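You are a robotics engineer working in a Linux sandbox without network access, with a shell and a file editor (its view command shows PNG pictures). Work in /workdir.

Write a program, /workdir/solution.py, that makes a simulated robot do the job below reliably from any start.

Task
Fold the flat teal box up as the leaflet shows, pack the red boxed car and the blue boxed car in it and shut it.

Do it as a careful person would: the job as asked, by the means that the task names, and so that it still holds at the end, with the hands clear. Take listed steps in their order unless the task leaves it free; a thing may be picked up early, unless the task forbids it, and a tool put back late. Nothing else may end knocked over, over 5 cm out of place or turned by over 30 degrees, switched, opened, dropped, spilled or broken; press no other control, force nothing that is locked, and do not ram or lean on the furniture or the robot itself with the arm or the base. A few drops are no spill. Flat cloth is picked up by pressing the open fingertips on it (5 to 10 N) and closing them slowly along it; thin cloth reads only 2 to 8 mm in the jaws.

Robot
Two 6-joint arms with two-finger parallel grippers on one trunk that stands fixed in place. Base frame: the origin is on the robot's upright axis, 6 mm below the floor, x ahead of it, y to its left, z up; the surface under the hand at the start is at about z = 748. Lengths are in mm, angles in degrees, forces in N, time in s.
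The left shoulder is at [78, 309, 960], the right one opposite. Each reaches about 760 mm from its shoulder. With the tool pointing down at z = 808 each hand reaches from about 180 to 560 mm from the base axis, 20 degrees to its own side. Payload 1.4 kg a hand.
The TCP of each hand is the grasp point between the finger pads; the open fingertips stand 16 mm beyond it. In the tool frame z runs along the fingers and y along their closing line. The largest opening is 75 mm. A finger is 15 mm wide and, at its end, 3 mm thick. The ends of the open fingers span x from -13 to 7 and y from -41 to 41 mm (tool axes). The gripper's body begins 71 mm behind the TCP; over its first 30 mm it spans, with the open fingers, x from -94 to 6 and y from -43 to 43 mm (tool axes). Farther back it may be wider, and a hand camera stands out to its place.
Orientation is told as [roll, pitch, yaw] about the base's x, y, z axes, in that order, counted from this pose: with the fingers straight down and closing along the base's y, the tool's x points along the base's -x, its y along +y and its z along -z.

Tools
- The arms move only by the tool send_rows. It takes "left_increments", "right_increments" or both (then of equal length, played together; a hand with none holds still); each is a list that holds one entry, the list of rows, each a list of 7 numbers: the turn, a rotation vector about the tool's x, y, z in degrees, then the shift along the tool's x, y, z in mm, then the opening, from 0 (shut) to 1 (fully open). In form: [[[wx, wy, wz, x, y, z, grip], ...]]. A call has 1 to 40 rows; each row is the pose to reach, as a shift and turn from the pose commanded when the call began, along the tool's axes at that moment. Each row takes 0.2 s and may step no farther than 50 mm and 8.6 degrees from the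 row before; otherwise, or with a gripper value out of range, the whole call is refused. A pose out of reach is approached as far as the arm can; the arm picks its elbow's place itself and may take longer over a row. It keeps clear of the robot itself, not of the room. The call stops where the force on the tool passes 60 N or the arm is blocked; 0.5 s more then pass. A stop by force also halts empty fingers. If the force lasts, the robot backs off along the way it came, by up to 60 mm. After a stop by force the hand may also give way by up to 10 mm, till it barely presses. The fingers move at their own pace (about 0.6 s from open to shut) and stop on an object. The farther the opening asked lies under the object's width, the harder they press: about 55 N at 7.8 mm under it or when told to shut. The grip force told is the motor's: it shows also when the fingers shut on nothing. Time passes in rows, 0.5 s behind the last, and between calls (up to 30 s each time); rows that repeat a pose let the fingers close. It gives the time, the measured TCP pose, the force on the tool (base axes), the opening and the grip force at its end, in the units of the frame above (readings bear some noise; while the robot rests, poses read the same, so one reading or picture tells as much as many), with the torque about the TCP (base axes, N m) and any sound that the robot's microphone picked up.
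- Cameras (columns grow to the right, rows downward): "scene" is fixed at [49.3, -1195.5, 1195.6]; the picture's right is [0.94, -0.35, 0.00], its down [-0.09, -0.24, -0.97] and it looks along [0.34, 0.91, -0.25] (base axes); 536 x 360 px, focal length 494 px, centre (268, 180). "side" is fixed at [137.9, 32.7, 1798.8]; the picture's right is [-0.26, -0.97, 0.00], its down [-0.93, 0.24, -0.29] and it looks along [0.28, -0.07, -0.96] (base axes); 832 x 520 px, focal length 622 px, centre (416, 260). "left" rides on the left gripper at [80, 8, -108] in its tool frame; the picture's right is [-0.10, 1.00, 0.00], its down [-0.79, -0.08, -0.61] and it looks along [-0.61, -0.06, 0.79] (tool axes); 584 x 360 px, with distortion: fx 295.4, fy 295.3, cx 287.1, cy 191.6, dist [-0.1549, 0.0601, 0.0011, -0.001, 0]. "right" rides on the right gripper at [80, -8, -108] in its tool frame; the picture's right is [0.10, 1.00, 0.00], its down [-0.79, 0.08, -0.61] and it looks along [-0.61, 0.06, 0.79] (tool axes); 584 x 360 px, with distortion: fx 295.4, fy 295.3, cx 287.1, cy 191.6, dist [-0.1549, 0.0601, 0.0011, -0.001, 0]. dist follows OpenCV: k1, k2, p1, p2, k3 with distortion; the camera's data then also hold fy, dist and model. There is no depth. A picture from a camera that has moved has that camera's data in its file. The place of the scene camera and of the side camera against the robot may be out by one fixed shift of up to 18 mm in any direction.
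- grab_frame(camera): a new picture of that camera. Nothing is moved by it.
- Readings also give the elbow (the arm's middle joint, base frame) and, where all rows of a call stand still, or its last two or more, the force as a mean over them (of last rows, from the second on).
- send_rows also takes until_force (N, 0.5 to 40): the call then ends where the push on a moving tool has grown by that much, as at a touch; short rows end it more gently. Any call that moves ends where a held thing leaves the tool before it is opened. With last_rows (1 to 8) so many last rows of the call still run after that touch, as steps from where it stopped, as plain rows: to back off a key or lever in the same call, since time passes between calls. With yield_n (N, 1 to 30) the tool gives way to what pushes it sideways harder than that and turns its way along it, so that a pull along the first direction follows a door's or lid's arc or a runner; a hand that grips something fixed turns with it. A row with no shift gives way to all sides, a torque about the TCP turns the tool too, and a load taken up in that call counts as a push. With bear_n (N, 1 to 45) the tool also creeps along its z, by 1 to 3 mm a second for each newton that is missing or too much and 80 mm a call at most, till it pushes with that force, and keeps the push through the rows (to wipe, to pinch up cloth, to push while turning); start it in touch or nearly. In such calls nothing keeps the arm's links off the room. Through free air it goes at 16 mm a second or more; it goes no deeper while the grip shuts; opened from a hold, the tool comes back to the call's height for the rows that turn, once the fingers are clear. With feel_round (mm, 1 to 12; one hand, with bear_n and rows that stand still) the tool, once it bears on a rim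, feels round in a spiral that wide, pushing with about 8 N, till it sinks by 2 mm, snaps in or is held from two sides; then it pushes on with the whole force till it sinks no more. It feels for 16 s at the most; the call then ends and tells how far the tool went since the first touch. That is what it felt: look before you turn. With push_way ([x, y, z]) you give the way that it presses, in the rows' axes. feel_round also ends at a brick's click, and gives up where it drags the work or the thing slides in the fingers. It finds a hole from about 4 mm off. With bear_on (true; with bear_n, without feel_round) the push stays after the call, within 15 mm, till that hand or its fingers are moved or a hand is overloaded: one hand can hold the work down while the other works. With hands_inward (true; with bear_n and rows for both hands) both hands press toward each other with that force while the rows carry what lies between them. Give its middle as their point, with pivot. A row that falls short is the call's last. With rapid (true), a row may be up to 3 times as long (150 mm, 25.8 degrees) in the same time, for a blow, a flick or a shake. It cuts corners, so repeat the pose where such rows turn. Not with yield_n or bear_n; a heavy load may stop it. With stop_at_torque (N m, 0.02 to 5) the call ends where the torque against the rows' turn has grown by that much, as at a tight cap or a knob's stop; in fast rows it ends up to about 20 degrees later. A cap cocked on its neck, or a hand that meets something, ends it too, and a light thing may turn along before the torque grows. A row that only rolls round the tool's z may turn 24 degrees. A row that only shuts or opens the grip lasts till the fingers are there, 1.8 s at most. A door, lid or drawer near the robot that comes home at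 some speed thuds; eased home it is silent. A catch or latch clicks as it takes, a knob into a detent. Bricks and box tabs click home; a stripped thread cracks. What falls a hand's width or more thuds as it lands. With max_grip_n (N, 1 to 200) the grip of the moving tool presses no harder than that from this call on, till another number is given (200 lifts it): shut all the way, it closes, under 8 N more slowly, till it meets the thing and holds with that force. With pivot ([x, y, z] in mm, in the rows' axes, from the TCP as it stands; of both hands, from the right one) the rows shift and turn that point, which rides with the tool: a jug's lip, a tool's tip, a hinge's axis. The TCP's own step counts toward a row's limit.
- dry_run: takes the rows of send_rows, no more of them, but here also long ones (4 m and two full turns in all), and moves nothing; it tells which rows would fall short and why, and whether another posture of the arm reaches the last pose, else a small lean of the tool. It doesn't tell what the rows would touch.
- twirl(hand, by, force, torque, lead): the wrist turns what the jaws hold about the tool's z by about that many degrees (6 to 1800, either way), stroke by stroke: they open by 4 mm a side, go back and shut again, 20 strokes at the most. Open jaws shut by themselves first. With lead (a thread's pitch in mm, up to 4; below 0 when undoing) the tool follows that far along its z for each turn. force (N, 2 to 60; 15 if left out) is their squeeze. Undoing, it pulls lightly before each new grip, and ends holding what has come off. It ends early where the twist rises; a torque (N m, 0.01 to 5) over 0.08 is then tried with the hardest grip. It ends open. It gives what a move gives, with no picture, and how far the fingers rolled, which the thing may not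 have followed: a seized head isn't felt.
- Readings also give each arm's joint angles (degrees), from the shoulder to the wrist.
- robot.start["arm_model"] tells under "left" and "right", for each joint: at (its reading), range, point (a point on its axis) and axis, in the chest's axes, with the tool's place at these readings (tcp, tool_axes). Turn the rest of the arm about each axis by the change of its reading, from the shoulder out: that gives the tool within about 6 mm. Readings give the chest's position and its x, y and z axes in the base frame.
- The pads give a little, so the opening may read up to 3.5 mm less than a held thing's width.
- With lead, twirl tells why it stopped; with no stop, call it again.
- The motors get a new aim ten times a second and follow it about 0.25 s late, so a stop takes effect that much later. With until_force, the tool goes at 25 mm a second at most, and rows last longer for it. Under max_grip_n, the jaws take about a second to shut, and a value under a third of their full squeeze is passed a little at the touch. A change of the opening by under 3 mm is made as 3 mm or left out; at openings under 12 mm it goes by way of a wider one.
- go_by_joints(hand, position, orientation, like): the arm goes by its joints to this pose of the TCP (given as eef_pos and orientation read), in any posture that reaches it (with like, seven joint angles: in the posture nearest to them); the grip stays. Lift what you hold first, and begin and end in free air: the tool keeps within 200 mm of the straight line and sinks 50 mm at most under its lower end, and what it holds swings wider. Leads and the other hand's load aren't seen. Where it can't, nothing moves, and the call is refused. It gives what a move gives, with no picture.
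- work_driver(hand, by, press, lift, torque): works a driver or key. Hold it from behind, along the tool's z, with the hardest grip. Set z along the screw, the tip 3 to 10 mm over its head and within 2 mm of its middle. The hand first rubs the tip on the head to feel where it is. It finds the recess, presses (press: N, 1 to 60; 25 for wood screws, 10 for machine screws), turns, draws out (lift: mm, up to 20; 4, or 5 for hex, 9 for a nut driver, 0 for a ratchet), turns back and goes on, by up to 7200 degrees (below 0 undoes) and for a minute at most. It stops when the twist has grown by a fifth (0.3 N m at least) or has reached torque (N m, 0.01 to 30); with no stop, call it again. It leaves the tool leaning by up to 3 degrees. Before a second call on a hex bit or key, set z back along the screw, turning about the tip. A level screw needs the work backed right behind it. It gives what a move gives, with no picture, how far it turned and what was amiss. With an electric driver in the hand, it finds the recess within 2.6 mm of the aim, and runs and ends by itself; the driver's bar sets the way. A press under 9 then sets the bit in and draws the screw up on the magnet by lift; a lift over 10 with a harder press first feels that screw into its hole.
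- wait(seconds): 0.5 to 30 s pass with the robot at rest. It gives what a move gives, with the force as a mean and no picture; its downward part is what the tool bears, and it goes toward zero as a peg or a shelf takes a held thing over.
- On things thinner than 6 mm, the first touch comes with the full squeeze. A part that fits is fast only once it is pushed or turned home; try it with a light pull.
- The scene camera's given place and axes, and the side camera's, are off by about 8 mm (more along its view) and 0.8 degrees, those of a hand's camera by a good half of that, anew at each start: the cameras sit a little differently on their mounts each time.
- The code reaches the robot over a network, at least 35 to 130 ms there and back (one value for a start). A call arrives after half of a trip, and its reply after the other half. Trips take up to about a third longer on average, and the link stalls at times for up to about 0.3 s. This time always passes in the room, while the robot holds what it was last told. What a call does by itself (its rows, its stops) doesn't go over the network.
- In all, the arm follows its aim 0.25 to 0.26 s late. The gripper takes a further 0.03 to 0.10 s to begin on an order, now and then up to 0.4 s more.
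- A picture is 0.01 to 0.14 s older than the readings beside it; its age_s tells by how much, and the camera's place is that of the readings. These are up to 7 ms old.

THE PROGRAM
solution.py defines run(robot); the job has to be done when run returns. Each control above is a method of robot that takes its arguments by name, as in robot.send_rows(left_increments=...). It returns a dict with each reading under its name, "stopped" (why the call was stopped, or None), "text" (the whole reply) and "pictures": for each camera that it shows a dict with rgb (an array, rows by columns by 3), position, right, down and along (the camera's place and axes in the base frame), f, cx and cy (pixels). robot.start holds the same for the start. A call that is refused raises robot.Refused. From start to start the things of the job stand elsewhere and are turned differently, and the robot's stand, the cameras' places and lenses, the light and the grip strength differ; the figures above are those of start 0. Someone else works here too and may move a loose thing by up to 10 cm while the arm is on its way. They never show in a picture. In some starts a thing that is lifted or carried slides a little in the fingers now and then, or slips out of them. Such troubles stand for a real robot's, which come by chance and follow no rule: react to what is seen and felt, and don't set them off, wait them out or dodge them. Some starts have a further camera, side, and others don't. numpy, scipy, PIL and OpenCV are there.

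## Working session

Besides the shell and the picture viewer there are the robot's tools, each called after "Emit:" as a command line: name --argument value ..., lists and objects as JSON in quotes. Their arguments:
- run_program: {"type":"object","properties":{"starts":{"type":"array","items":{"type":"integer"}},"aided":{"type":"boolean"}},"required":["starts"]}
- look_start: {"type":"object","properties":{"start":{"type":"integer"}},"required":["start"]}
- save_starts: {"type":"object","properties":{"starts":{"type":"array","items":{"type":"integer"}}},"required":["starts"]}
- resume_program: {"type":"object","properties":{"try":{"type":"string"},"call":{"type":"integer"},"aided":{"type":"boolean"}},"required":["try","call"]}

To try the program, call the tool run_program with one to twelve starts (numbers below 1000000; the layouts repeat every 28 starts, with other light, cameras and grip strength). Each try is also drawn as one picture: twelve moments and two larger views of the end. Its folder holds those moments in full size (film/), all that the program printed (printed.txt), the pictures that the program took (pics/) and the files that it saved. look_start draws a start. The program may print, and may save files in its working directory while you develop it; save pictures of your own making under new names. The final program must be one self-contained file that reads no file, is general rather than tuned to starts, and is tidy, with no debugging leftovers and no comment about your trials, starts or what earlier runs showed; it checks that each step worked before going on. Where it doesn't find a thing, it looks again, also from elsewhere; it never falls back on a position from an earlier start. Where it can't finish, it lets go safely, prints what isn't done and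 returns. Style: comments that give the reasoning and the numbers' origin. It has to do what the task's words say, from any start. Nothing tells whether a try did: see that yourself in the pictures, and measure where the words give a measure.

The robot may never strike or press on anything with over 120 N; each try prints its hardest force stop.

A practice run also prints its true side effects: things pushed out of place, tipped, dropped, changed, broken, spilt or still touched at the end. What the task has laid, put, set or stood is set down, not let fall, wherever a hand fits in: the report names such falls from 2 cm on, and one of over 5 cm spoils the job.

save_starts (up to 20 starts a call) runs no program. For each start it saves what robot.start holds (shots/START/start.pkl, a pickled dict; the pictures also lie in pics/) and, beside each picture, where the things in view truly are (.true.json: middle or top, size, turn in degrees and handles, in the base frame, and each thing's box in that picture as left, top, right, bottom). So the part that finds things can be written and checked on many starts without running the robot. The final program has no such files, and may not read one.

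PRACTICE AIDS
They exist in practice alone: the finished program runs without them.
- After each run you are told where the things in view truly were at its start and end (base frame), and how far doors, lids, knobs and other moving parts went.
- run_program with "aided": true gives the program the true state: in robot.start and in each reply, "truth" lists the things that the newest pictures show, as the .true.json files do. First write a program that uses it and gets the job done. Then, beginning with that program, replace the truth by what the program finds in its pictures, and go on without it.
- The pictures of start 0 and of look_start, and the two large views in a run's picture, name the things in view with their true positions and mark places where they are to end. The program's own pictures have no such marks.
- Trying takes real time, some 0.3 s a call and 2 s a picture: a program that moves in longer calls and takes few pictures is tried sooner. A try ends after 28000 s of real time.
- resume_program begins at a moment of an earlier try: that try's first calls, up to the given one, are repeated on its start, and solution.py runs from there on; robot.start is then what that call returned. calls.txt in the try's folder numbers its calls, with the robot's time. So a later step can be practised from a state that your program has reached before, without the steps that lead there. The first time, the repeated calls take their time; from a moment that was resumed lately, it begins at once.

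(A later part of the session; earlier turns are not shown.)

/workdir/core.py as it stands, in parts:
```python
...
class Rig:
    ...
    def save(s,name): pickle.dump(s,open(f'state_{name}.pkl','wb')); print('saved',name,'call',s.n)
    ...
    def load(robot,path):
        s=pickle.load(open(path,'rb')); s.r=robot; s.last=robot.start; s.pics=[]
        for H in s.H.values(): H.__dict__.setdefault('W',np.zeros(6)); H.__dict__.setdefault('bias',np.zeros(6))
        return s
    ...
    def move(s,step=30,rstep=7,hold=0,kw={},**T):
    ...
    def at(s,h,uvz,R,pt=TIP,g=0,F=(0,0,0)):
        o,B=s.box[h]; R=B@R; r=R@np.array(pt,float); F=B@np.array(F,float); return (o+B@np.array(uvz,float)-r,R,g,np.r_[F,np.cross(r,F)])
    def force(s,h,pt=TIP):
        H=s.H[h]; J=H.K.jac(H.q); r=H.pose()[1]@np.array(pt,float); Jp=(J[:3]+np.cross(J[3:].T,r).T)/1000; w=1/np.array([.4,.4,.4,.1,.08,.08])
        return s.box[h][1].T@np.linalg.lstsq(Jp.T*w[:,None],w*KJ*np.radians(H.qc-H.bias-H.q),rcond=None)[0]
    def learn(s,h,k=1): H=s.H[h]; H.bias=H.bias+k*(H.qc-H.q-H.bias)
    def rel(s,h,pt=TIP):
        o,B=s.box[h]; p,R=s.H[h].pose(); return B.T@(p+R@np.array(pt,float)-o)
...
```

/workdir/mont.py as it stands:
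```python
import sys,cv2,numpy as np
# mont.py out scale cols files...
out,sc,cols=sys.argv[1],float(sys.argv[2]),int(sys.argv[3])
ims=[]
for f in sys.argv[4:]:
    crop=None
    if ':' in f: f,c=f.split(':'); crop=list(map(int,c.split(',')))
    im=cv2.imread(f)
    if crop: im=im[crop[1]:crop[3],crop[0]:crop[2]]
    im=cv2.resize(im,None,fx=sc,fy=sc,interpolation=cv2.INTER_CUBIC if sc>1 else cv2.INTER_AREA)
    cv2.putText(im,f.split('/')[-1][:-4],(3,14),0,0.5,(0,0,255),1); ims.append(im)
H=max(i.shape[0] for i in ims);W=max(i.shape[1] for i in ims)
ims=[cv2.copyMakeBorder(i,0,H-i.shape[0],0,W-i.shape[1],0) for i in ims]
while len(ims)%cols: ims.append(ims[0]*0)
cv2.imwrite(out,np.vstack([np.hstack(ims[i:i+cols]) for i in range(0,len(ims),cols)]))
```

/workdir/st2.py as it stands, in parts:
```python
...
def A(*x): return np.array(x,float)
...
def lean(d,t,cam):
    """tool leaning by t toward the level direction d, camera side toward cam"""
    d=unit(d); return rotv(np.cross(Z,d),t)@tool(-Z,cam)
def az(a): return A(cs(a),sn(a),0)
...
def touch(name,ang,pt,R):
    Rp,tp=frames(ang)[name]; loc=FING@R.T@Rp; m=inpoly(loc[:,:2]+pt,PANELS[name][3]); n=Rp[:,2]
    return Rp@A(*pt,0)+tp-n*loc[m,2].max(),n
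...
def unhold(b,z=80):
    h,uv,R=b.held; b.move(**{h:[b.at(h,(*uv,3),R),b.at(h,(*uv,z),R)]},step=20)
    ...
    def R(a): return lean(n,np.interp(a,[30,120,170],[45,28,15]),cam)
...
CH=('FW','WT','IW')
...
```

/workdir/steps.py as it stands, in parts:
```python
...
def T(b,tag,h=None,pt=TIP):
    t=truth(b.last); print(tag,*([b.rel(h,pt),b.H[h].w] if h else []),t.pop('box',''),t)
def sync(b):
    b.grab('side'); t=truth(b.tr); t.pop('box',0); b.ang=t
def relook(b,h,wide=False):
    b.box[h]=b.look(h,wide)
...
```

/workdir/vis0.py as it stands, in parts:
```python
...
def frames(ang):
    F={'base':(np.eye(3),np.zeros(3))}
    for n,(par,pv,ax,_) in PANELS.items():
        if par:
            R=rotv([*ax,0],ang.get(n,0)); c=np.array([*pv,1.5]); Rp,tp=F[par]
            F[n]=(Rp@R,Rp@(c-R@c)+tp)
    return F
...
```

```bash
cd /workdir && ls runs/022_start6/film runs/022_start6/pics; python3 mont.py v/a.png 0.62 2 runs/022_start6/film/0[6-9]*.png
```

```text
runs/022_start6/film:
00_131s.png
01_148s.png
02_161s.png
03_182s.png
04_204s.png
05_229s.png
06_242s.png
07_269s.png
08_301s.png
09_337s.png
10_355s.png
11_382s.png

runs/022_start6/pics:
221_side.json
221_side.png
222_side.json
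222_side.png
226_right.json
226_right.png
231_left.json
231_left.png
```

View /workdir/runs/022_start6/film.png

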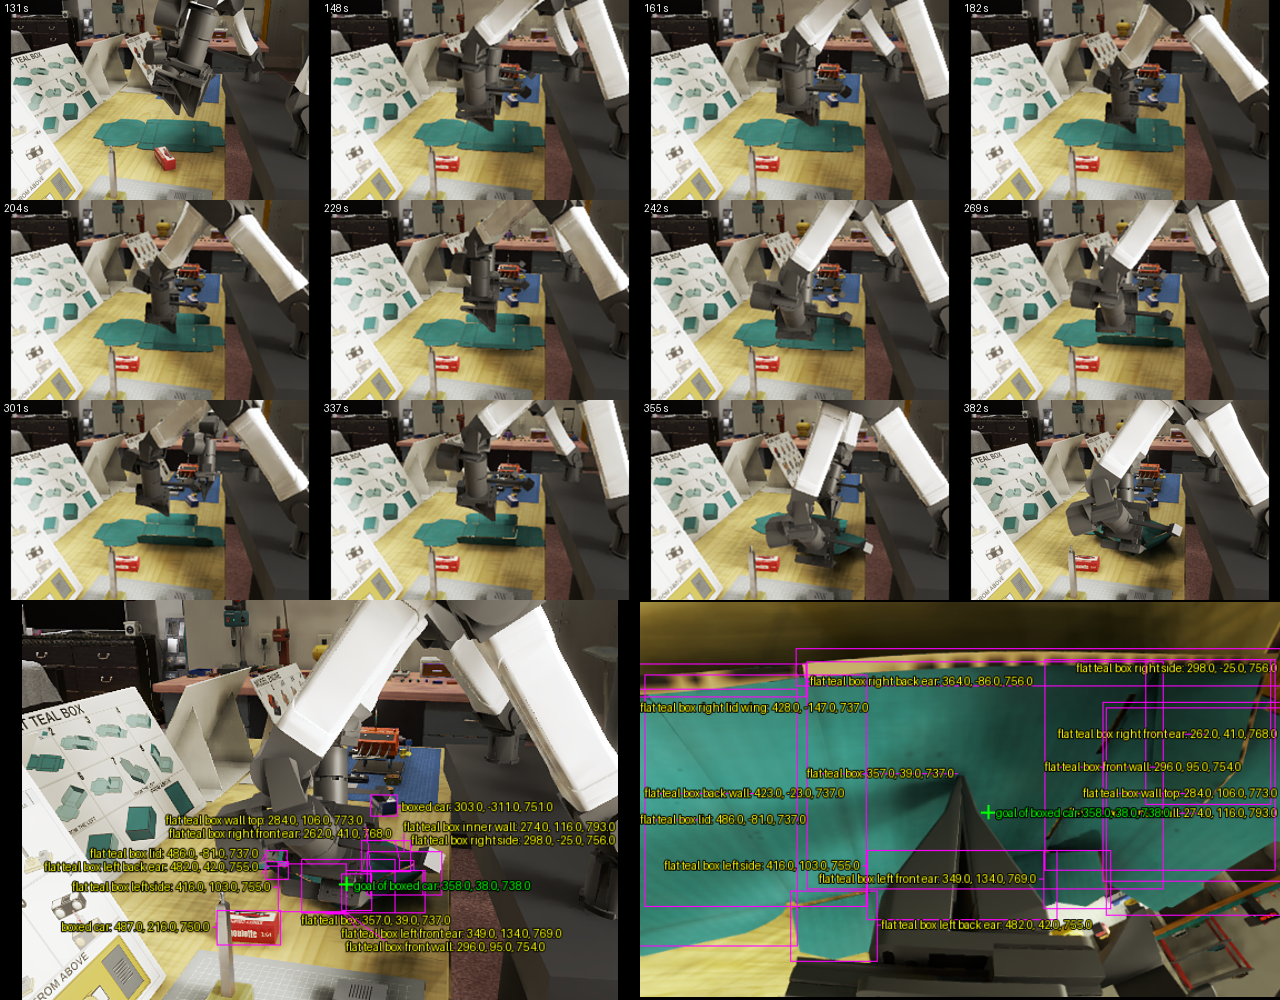

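```bash
cd /workdir && cat >> st2.py <<'EOF'
def front2(b,v0=5):
    h='left'; R=lambda l:lean(-U,l,-V); side=1 if R(0)[0,1]>0 else -1
    def P(t,l,w=0,F=(0,0,0),g=None): return b.at(h,t,R(l),(0,side*(w/2+1)*(w>0),16),w/75 if g is None else g,F)
    def C(a,l,r=32): return touch('IW',dict(zip(CH,a)),(-118.8-r,v0),R(l))
    def face(a,r=32):
        Rp,tp=frames(dict(zip(CH,a)))['IW']; return Rp@A(-118.8-r,v0,-1.2)+tp,Rp[:,2]
    f0=b.ang.get('FW',50); t0=C((f0-12,0,0),20)[0]
    b.move(left=[b.at(h,(-150,110,110),lean(az(150),25,az(240)),g=1),P(t0+A(-10,10,60),15,g=1)],hold=2); b.learn(h,.7); relook(b,h,True)
    b.move(left=P(t0+A(-10,0,60),15),hold=2); b.move(left=P(t0,20),step=12)
    for a,l in (((f0,1,1),20),((70,9,8),20),((81,20,18),18),((84,35,30),10),((82,52,46),0)):
        t,n=C(a,l); b.move(left=P(t,l,F=n*np.interp(sum(a),[50,120,180],[0,2,3])),step=6,hold=1); T(b,f'{a} {t}',h)
    t,n=face(a); b.move(left=P(t,-6,F=n*3)); b.move(left=[P(t,-6,w,n*3) for w in range(8,57,8)],hold=1,kw=dict(max_grip_n=25)); b.move(left=P(t,20,56,n*3),rstep=4,hold=1); T(b,'opened',h,(0,side*28,16))
    for a,l in (((90,55,50),20),((90,62,62),14),((90,68,75),8),((90,70,88),3),((90,72,98),0)):
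        t,n=face(a); w=(t[0]+70.5)/cs(l)-1; b.move(left=P(t,l,w,n*4+U*3),step=5,hold=2); T(b,f'{a} {t} {w:.0f}',h,(0,side*(b.L.w/2+1),16))
    b.move(left=P(A(-59.5,v0,13),0,10,g=0),step=4,hold=5); T(b,'shut',h,(0,side*(b.L.w/2+1),16)); b.save('f2')
    b.move(left=P(A(-55,v0,13),0,20),hold=3); T(b,'eased',h)
EOF
cat > solution.py <<'EOF'
import sys; sys.path.insert(0,'/workdir')
from st2 import *
def run(robot):
    b=Rig.load(robot,'/workdir/runs/022_start6/state_f1.pkl'); sync(b); dry=type(robot).__name__=='R'
    front2(b)
EOF
python3 dry.py
```

```text
(5, 118) left k5/6 tip[-143.    5.   39.] q[ 24.   8. 151.   7.  83.  67.] e0 m24 shelf-6 hands127 table99
(5, 120) left k0/6 tip[-140.    5.   43.] q[ 25.   7. 151.   9.  83.  67.] e0 m24 shelf-3 hands125 table103
(5, 121) left k0/1 tip[-38.   5.  52.] q[32. 41. 93. 57. 90. 74.] e0 m31 shelf112 hands3 table124
dry done
```

```bash
cd /workdir && sed -i 's/R=lambda l:lean(-U,l,-V); side/R=lambda l:rv([0,-l,0])@lean(V,15,-V); side/; s/def front2(b,v0=5)/def front2(b,v0=12)/; s/P(t,-6,/P(t,-2,/g; s/t,n=face(a); b.move(left=P(t,-2,F=n\*3))/t,n=face(a); b.move(left=P(t,-2,F=n*3))/' st2.py && python3 dry.py
```

```text
(5, 120) left k4/5 tip[-38.  12.  52.] q[24. 41. 97. 52. 76. 65.] e0 m36 shelf135 hands1 table103
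(5, 121) left k0/8 tip[-43.  12.  52.] q[24. 42. 95. 54. 76. 65.] e0 m34 shelf135 hands2 table101
dry done
```

```bash
cd /workdir && cat > solution.py <<'EOF'
import sys; sys.path.insert(0,'/workdir')
from st2 import *
def run(robot):
    b=Rig.load(robot,'/workdir/runs/022_start6/state_f1.pkl'); sync(b); dry=type(robot).__name__=='R'
    unhold(b,20); R=lean(A(1,-.5,0),32,-V); uv=(28,-8)
    b.move(right=b.at('right',(*uv,15),R)); b.move(right=[b.at('right',(*uv,3),R),b.at('right',(*uv,3),R,F=(0,0,-18))],step=5); b.held=('right',uv,R)
    front2(b)
EOF
python3 dry.py
```

```text
dry done
```

Emit:
resume_program --try "022_start6" --call 209 --aided true

```text
start 6: the program ran to its end; ended at 421 s after 23 calls; force stops 0; side effects: car box is still touched; car box inner is still touched; picture: runs/023_start6/film.png
truly, at the start (base frame, mm): flat teal box middle [438.0, -33.0, 737.0], turned -83.0 degrees; boxed car middle [379.0, 178.0, 750.0], turned -63.0 degrees; flat teal box inside top [440.0, -33.0, 738.0], turned -83.0 degrees; boxed car middle [303.0, -311.0, 751.0], turned -69.0 degrees; carburetor middle [279.0, -494.0, 747.0], turned -96.0 degrees; block battery middle [338.0, 425.0, 745.0], turned -96.0 degrees; knurled top nut middle [337.0, 501.0, 746.0], turned 174.0 degrees; battery cover middle [329.0, 346.0, 747.0], turned -96.0 degrees; crank pulley middle [293.0, -415.0, 744.0], turned -96.0 degrees; square mast middle [473.0, 370.0, 815.0], turned -96.0 degrees; white lamp pod middle [344.0, 591.0, 747.0], turned -96.0 degrees; finned valve cover middle [388.0, -506.0, 745.0], turned -96.0 degrees; intake manifold middle [402.0, -427.0, 746.0], turned -96.0 degrees; start tree base middle [487.0, 539.0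, 754.0], turned -96.0 degrees; model engine leaflet middle [551.0, -656.0, 868.0], turned -96.0 degrees
truly, at the end (base frame, mm): flat teal box middle [357.0, 39.0, 737.0], turned -133.0 degrees; boxed car middle [487.0, 216.0, 750.0], turned 0.0 degrees; flat teal box inside top [358.0, 38.0, 738.0], turned -133.0 degrees; boxed car middle [303.0, -311.0, 751.0], turned -69.0 degrees; flat teal box wall top middle [303.0, 88.0, 783.0], turned to 5.8 degrees (shut 90.0, open 0.0); flat teal box front wall middle [304.0, 87.0, 758.0], turned to 84.9 degrees (shut 90.0, open 0.0); flat teal box inner wall middle [305.0, 87.0, 807.0], turned to 6.2 degrees (shut 90.0, open 0.0); flat teal box left front ear middle [353.0, 134.0, 770.0], turned to 86.8 degrees (shut 90.0, open 0.0); flat teal box back wall middle [423.0, -23.0, 737.0], turned to 0.0 degrees (shut 90.0, open 0.0); flat teal box right side middle [297.0, -26.0, 755.0], turned to 56.5 degrees (shut 90.0, open 0.0); flat teal box right front ear middle [263.0, 36.0, 770.0], turned to 86.6 degrees (shut 90.0, open 0.0); flat teal box right back ear middle [363.0, -87.0, 755.0], turned to 0.4 degrees (shut 90.0, open 0.0); flat teal box left side middle [417.0, 105.0, 754.0], turned to 53.2 degrees (shut 90.0, open 0.0); flat teal box left back ear middle [483.0, 43.0, 754.0], turned to 0.3 degrees (shut 90.0, open 0.0); flat teal box lid middle [486.0, -81.0, 737.0], turned to -0.0 degrees (shut 90.0, open 0.0); flat teal box right lid wing middle [428.0, -147.0, 737.0], turned to 0.1 degrees (shut 90.0, open 0.0)
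truly, parts that move: flat teal box left front ear turns from 90 (shut) to 0 (open) degrees: 81.8 at the start, 81.6 to 154.4 on the way, 86.8 at the end; flat teal box right side turns from 90 (shut) to 0 (open) degrees: 64.6 at the start, 53.5 to 65.5 on the way, 56.5 at the end; flat teal box back wall turns from 90 (shut) to 0 (open) degrees: 0 at the start, 0 to 4.9 on the way, 0 at the end; flat teal box right back ear turns from 90 (shut) to 0 (open) degrees: 0.1 at the start, 0.1 to 0.5 on the way, 0.4 at the end; flat teal box right front ear turns from 90 (shut) to 0 (open) degrees: 80.4 at the start, 80.2 to 155 on the way, 86.6 at the end; flat teal box left side turns from 90 (shut) to 0 (open) degrees: 60.2 at the start, 53.1 to 60.2 on the way, 53.2 at the end; flat teal box left back ear turns from 90 (shut) to 0 (open) degrees: 0.1 at the start, 0.1 to 0.3 on the way, 0.3 at the end; flat teal box front wall turns from 90 (shut) to 0 (open) degrees: 0 at the start, 0 to 116.4 on the way, 84.9 at the end
look left 102 168 d [-2.1 -4.6 -1.7] [ 0.5 -0.2 -1. ]
(50.8, 1, 1) [-129.5   12.    58.2] [-129.3   12.3   61.2] 4.1 [357.0, 39.0, 737.0, -43.0, 0] {'IW': 11.7, 'WT': 10.6, 'RS': 62.4, 'FW': 35.6, 'LFE': 81.8, 'RFE': 80.4, 'LS': 59.1}
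(70, 9, 8) [-90.6  12.   80.3] [-93.4  12.4  83.7] 2.7 [357.0, 39.0, 737.0, -43.0, 0] {'IW': -3.0, 'WT': -1.5, 'RS': 62.4, 'FW': 75.9, 'LFE': 81.8, 'RFE': 82.2, 'LS': 59.1}
(81, 20, 18) [-62.3  12.   80.5] [-67.2  12.7  86.1] 3.6 [357.0, 39.0, 737.0, -43.0, 0] {'IW': -10.8, 'WT': -7.5, 'RS': 62.2, 'FW': 99.5, 'LFE': 108.2, 'RFE': 111.4, 'LS': 59.1}
(84, 35, 30) [-44.5  12.   69.7] [-47.1  12.7  83.6] 5.6 [357.0, 39.0, 737.0, -43.0, 0] {'IW': -7.4, 'WT': -3.2, 'RS': 60.1, 'FW': 109.8, 'LFE': 140.8, 'RFE': 145.5, 'LS': 57.4}
(82, 52, 46) [-38.2  12.   51.7] [-31.7  13.   77. ] 7.6 [357.0, 39.0, 737.0, -43.0, 0] {'IW': -1.0, 'WT': 4.4, 'RS': 55.5, 'FW': 115.1, 'LFE': 152.9, 'RFE': 153.9, 'LS': 54.9}
opened [-48.7  13.8  39.1] 56.2 [357.0, 39.0, 737.0, -43.0, 0] {'WT': 1.5, 'FW': 62.5, 'IW': 1.4, 'LFE': 85.7, 'RS': 56.3, 'RFE': 86.6, 'LS': 53.2}
(90, 55, 50) [-31.7  12.   42.7] 40 [-39.   17.   34.9] 40.1 [357.0, 39.0, 737.0, -43.0, 0] {'WT': 1.4, 'FW': 72.4, 'IW': 1.4, 'LFE': 85.7, 'RS': 56.3, 'RFE': 86.6, 'LS': 53.2}
(90, 62, 62) [-34.9  12.   32. ] 36 [-38.7  16.5  31.7] 37.1 [357.0, 39.0, 737.0, -43.0, 0] {'WT': 1.4, 'FW': 79.7, 'IW': 1.4, 'LFE': 85.7, 'RS': 56.3, 'RFE': 86.6, 'LS': 53.2}
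(90, 68, 75) [-41.2  12.   23.1] 29 [-44.4  16.1  27.3] 28.3 [357.0, 39.0, 737.0, -43.0, 0] {'WT': 1.2, 'FW': 87.5, 'IW': 0.8, 'LFE': 88.0, 'RS': 56.3, 'RFE': 88.1, 'LS': 53.2}
(90, 70, 88) [-48.   12.   18.1] 22 [-50.5  15.1  25.1] 21.2 [357.0, 39.0, 737.0, -43.0, 0] {'WT': 2.1, 'FW': 90.8, 'IW': 1.6, 'LFE': 91.5, 'RS': 56.4, 'RFE': 91.4, 'LS': 53.2}
(90, 72, 98) [-54.2  12.   15.5] 15 [-56.6  14.6  24.3] 14.2 [357.0, 39.0, 737.0, -43.0, 0] {'WT': 2.8, 'FW': 93.0, 'IW': 2.4, 'LFE': 95.1, 'RS': 56.4, 'RFE': 95.1, 'LS': 53.2}
shut [-65.7  14.3  24.2] 5.8 [357.0, 39.0, 737.0, -43.0, 0] {'WT': -2.4, 'FW': 89.3, 'IW': 13.2, 'LFE': 90.1, 'RS': 56.5, 'RFE': 89.9, 'LS': 53.2}
saved f2 call 231
eased [-67.   14.2  24.5] 19.8 [357.0, 39.0, 737.0, -43.0, 0] {'WT': 5.8, 'FW': 84.9, 'IW': 6.2, 'LFE': 86.8, 'RS': 56.5, 'RFE': 86.6, 'LS': 53.2}
```

```bash
cd /workdir && cat > lg.py <<'EOF'
import pickle,sys
from core import *
f=open(sys.argv[1]+'/log.pkl','rb'); L=[]
while 1:
    try: L.append(pickle.load(f))
    except EOFError: break
b=pickle.load(open(sys.argv[2],'rb')); h=sys.argv[3]; H=b.H[h]
for d in L[int(sys.argv[4]):int(sys.argv[5])]:
    qc,q,F,tq,w,t=d[h]; H.q=q; H.qc=qc; print(t,b.rel(h),w,b.force(h))
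EOF
python3 lg.py runs/023_start6 runs/023_start6/state_f2.pkl left 0 12; ls runs/023_start6/pics
```

```text
384.9 [-126.6   83.2   94.1] 74.5 [-0.4  0.8  1. ]
385.6 [-126.6   83.2   94.1] 74.5 [-0.4  0.8  1. ]
388.4 [-126.6   83.2   94.1] 74.5 [-0.4  0.8  1. ]
391.6 [-152.3   22.1  101.5] 74.5 [ 0.   0.1 -0.2]
393.1 [-155.4   11.6   98.4] 56.5 [ 0.   0.  -0.1]
395.8 [-144.2   13.    38.8] 14.2 [ 0.2 -0.5 -0.8]
397.6 [-129.3   12.3   61.2] 4.1 [ 1.  -1.  -2.8]
400.0 [-93.4  12.4  83.7] 2.7 [ 2.9 -1.5 -3.6]
402.3 [-67.2  12.7  86.1] 3.6 [ 4.4 -2.2 -6.1]
403.9 [-47.1  12.7  83.6] 5.6 [ 3.7 -2.7 -9.9]
405.4 [-31.7  13.   77. ] 7.6 [  1.   -3.6 -13.6]
406.2 [-28.9  13.1  75.9] 7.7 [  0.2  -3.1 -12.6]
252_side.json
252_side.png
258_left.json
258_left.png
```

```bash
cd /workdir && ls && wc -l *.py && cat core.py
```

```text
__pycache__
avg.npy
avg.py
cal1.py
cal2.py
cal3.py
cal4.py
core.py
dry.py
geo.py
lg.py
lib0.py
mont.py
pics
plan1.py
rect.py
runs
shots
solution.py
st2.py
start0
steps.py
tab.py
tips.py
v
vis0.py
   24 avg.py
   15 cal1.py
   35 cal2.py
   38 cal3.py
   29 cal4.py
  129 core.py
   28 dry.py
   34 geo.py
    9 lg.py
   98 lib0.py
   15 mont.py
   37 plan1.py
   15 rect.py
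    7 solution.py
  125 st2.py
   57 steps.py
   19 tab.py
   45 tips.py
  133 vis0.py
  892 total
from vis0 import *
from tips import mount,find_tip,finger_pts,PAR
from scipy.optimize import least_squares
import os
np.set_printoptions(precision=1,suppress=True,linewidth=170)
def rv(w): return Rot.from_rotvec(w,degrees=True).as_matrix()
def unrv(R): return Rot.from_matrix(R).as_rotvec(degrees=True)
def grav(K,q):
    p,R,P,A=K.fk(q,True)
    ms=[(1.0,(P[1]+P[2])/2,1),(1.0,(P[2]+P[3])/2,2),(0.4,(P[3]+P[4])/2,3),(0.4,P[5],4),(0.8,p+R@[-40,0,-85],5)]
    return np.array([sum(A[j]@np.cross(c-P[j],[0,0,-9.81*m]) for m,c,k in ms if k>=j) for j in range(6)])/1000
QM=np.array([25,40,95,45,90,0.]); GM=np.array([0,7,4,1,0,0.])
SIG=np.r_[1.5,1.5,1.5,4,2,4, .5,1,.5,.5,.5,.2, 1e-3,.08,.1,.4,.6,.1, 4,4,4,.4,.4,.4]
TIP=np.array([0,0,16.]); KJ=np.array([80,80,80,10,10,10.])
class Hand:
    def __init__(s,start,h):
        s.h=h; s.sg=1 if h=='left' else -1; s.K=Kin(start,h); s.x=np.zeros(24); s.q=s.K.at.copy(); s.read(start)
        s.cmd=s.raw; s.qc=s.q.copy(); s.grip=min(1,s.w/75); s.aim=s.pose(); s.W=np.zeros(6); s.bias=np.zeros(6)
    def read(s,r):
        h=s.h; s.raw=np.array(r[h+'_eef_pos'],float),rpy(*r[h+'_orientation']); s.w=r[h+'_grip_width']; s.F=np.array(r[h+'_ft_force'])
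        s.q=s.K.ik(*s.raw,np.array(r[h+'_joint angles'])[s.K.idx])[0]
    def feat(s,q): return np.radians(q-QM),grav(s.K,q)-GM*np.sign(grav(s.K,QM))
    def dq(s,q,x=None,f=None):
        x=s.x if x is None else x; e,g=s.feat(q) if f is None else f
        return x[:6]+x[6:12]*e+x[12:18]*g
    def pose(s,q=None,x=None,f=None):
        q=s.q if q is None else q; return s.K.fk(q+s.dq(q,x,f))
    def mnt(s,x=None):
        x=s.x if x is None else x; Rm,pm=mount(s.h); return Rm@rv(x[21:24]),pm+x[18:21]
    def cam(s,q=None,x=None,f=None):
        p,R=s.pose(q,x,f); Rm,pm=s.mnt(x); return R@Rm,p+R@pm
    def solve(s,p,R,q0):
        qt,e,_=s.K.ik(p,R,q0+s.dq(q0)); q=qt-s.dq(qt); q=qt-s.dq(q)
        return q,e,np.minimum(q-s.K.rng[:,0],s.K.rng[:,1]-q).min()
def lerp(a,b,step,rstep):
    w=unrv(a[1].T@b[1]); n=max(1,int(np.ceil(np.linalg.norm(b[0]-a[0])/step)),int(np.ceil(np.linalg.norm(w)/rstep)),int(np.ceil(np.linalg.norm(a[3][:3]-b[3][:3])/2.5)))
    return n,w
class Rig:
    def __init__(s,robot):
        s.r=robot; s.last=robot.start; s.H={h:Hand(robot.start,h) for h in('left','right')}; s.L=s.H['left'];s.R=s.H['right']; s.n=0; s.ang={}; s.pics=[]
        s.box={}
    def __getstate__(s): return {k:v for k,v in s.__dict__.items() if k not in('r','pics','last')}
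    def save(s,name): pickle.dump(s,open(f'state_{name}.pkl','wb')); print('saved',name,'call',s.n)
    @staticmethod
    def load(robot,path):
        s=pickle.load(open(path,'rb')); s.r=robot; s.last=robot.start; s.pics=[]
        for H in s.H.values(): H.__dict__.setdefault('W',np.zeros(6)); H.__dict__.setdefault('bias',np.zeros(6))
        return s
    def play(s,P,**kw):
        N=len(next(iter(P.values())))
        for i in range(0,N,40):
            rows={};new={}
            for h,path in P.items():
                H=s.H[h]; q=H.qc; p0,Ra=H.cmd; rr=[]
                for p,R,g,W in path[i:i+40]:
                    q,e,m=H.solve(p,R,q); q=q+np.degrees(H.K.jac(q).T@W/1000/KJ)+H.bias; m=np.minimum(q-H.K.rng[:,0],H.K.rng[:,1]-q).min()
                    if e>1 or m<1: raise RuntimeError(f'reach {h} {p} {torpy(R)} {q} {e} {m}')
                    pc,Rc=H.K.fk(q); rr.append([*map(float,unrv(Ra.T@Rc)),*map(float,Ra.T@(pc-p0)),float(np.clip(g,0,1))])
                rows[h+'_increments']=[rr]; new[h]=((pc,Rc),q,(p,R),g,W)
            s.last=s.r.send_rows(**rows,**kw); s.n+=1
            for h,v in new.items(): H=s.H[h]; H.cmd,H.qc,H.aim,H.grip,H.W=v
            for H in s.H.values(): H.read(s.last)
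            if 'commanded pose is now the measured' in s.last['text']:
                for h in P: H=s.H[h]; H.cmd=H.raw; H.qc=H.q.copy(); H.aim=H.pose(); H.W=np.zeros(6)
                print('STOP',s.n,s.last['stopped']); s.move(**{h:path[-1] for h,path in P.items()},step=12); return
            with open('log.pkl','ab') as f: pickle.dump({h:(H.qc,H.q,H.F,s.last[h+'_torque'],H.w,s.last['t']) for h,H in s.H.items()},f)
            note=[l for l in s.last['text'].split('\n') if not l.startswith(('left','right','chest','t:'))]
            if note: print('NOTE',s.n,note)
    def move(s,step=30,rstep=7,hold=0,kw={},**T):
        # each target: (p,R,g) or list of them
        T={h:[(*w,np.zeros(6))[:4] for w in (t if isinstance(t,list) else [t])] for h,t in T.items()}; M=max(map(len,T.values())); P={h:[] for h in T}
        cur={h:(*s.H[h].aim,s.H[h].grip,s.H[h].W) for h in T}
        for k in range(M):
            nx={h:t[min(k,len(t)-1)] for h,t in T.items()}; n=max(lerp(cur[h],nx[h],step,rstep)[0] for h in T)
            for h in T:
                a,b=cur[h],nx[h]; w=unrv(a[1].T@b[1])
                P[h]+=[(a[0]+(b[0]-a[0])*j/n,a[1]@rv(w*j/n),a[2]+(b[2]-a[2])*j/n,a[3]+(b[3]-a[3])*j/n) for j in range(1,n+1)]
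            cur=nx
        for h in T: P[h]+=[P[h][-1]]*hold
        s.play(P,**kw)
    def grab(s,c):
        r=s.r.grab_frame(camera=c); s.n+=1; s.tr=r; return r['pictures'][c]
    def at(s,h,uvz,R,pt=TIP,g=0,F=(0,0,0)):
        o,B=s.box[h]; R=B@R; r=R@np.array(pt,float); F=B@np.array(F,float); return (o+B@np.array(uvz,float)-r,R,g,np.r_[F,np.cross(r,F)])
    def force(s,h,pt=TIP):
        H=s.H[h]; J=H.K.jac(H.q); r=H.pose()[1]@np.array(pt,float); Jp=(J[:3]+np.cross(J[3:].T,r).T)/1000; w=1/np.array([.4,.4,.4,.1,.08,.08])
        return s.box[h][1].T@np.linalg.lstsq(Jp.T*w[:,None],w*KJ*np.radians(H.qc-H.bias-H.q),rcond=None)[0]
    def learn(s,h,k=1): H=s.H[h]; H.bias=H.bias+k*(H.qc-H.q-H.bias)
    def rel(s,h,pt=TIP):
        o,B=s.box[h]; p,R=s.H[h].pose(); return B.T@(p+R@np.array(pt,float)-o)
    def sight(s,h,wide=False):
        H=s.H[h]; c=s.grab(h); o,B=s.box[h]; Rw,pw=H.cam(); Rc,pc=B.T@Rw,B.T@(pw-o); m=finger_mask(c,h,H.w,8)
        if wide: Rc=coarse(c,Rc,pc,s.ang,m)
        R2,p2,inf=fit(c,Rc,pc,s.ang,m)
        return dict(h=h,c=c,q=H.q.copy(),R=R2,p=p2,A=inf['A'],n=int(np.sum(abs(inf['r'])<1)),nv=inf['nv'],f=H.feat(H.q))
    def calibrate(s,views):
        tips={}
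        for h,H in s.H.items():
            C=[v['c'] for v in views if v['h']==h]; m=np.percentile(np.array([c['rgb'] for c in C]),70,axis=0)
            G=np.minimum(m.max(2),130).astype(np.float32); tips[h]=np.array([find_tip(G,C[0],h,sg)[0] for sg in(-1,1)]),C[0]
        AP=np.array([finger_pts(sg,PAR,76.4)[2:4].mean(0) for sg in(-1,1)]); o0,B0=s.box['left']; lever=np.array([0,-20,145.])
        def res(x,rep=False):
            X={'left':x[:24],'right':x[24:48]}; o=o0+x[48:51]; B=B0@rv([0,0,x[51]]); out=[]
            for v in views:
                Rw,pw=s.H[v['h']].cam(v['q'],X[v['h']],v['f']); Rc,pc=B.T@Rw,B.T@(pw-o)
                out.append(np.r_[unrv(v['R'].T@Rc)/.2,(pc+Rc@lever-v['p']-v['R']@lever)/.8])
            if rep: return np.array(out)*np.r_[[.2]*3,[.8]*3]
            for h,H in s.H.items(): out+=[X[h]/SIG,(proj(tips[h][1],*H.mnt(X[h]),AP)-tips[h][0]).ravel()/.3]
            return np.concatenate(out)
        x=least_squares(res,np.zeros(52),max_nfev=10).x
        s.L.x,s.R.x=x[:24],x[24:48]; b=(o0+x[48:51],B0@rv([0,0,x[51]])); s.box={'left':b,'right':b}
        for H in s.H.values(): H.aim=H.pose(H.qc)
        e=res(x,True); print('cal',e.std(0).round(2),'box',b[0],unrv(b[1])[2].round(2),s.L.x[:6],s.R.x[:6],s.L.x[18:21],s.R.x[18:21])
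    def survey(s):
        o,B=s.box['left']; views=[]
        park={'left':(np.array([300,280,950.]),rpy(0,-10,-20),1),'right':(np.array([300,-280,950.]),rpy(0,-10,20),1)}
        s.move(**park)
        for h,H in s.H.items():
            sg=H.sg
            for roll,pitch,yaw,z,u,v in((0,0,20,150,0,0),(25,-15,10,90,20,0),(35,10,-10,60,-20,20),(0,-30,60,70,0,0),(0,10,90,80,30,0),(-10,-5,45,60,-60,0),(15,-20,0,60,60,0)):
                R=rpy(-sg*roll,pitch,-sg*yaw); aim=o+B@[u,sg*v,0]; d=R@[-.5,0,.86]; p=aim+d/d[2]*(z+115)-R@[80,0,-108]
                q,e,m=H.solve(p,R,H.qc)
                if e>1 or m<6: print('skip',h,roll,pitch,yaw); continue
                s.move(**{h:(p,R,1)},hold=1); views.append(s.sight(h,True))
            s.move(**{h:[(H.aim[0]*[1,1,0]+[0,0,900],rpy(0,-20,-sg*20),1),park[h]]})
        s.calibrate(views)
    def look(s,h,wide=False):
        v=s.sight(h,wide); Rw,pw=s.H[h].cam(); B=Rw@v['R'].T; o=pw-B@v['p']; o0,B0=s.box[h]
        print('look',h,v['n'],v['nv'],'d',B0.T@(o-o0),unrv(B0.T@B)); return o,B
```

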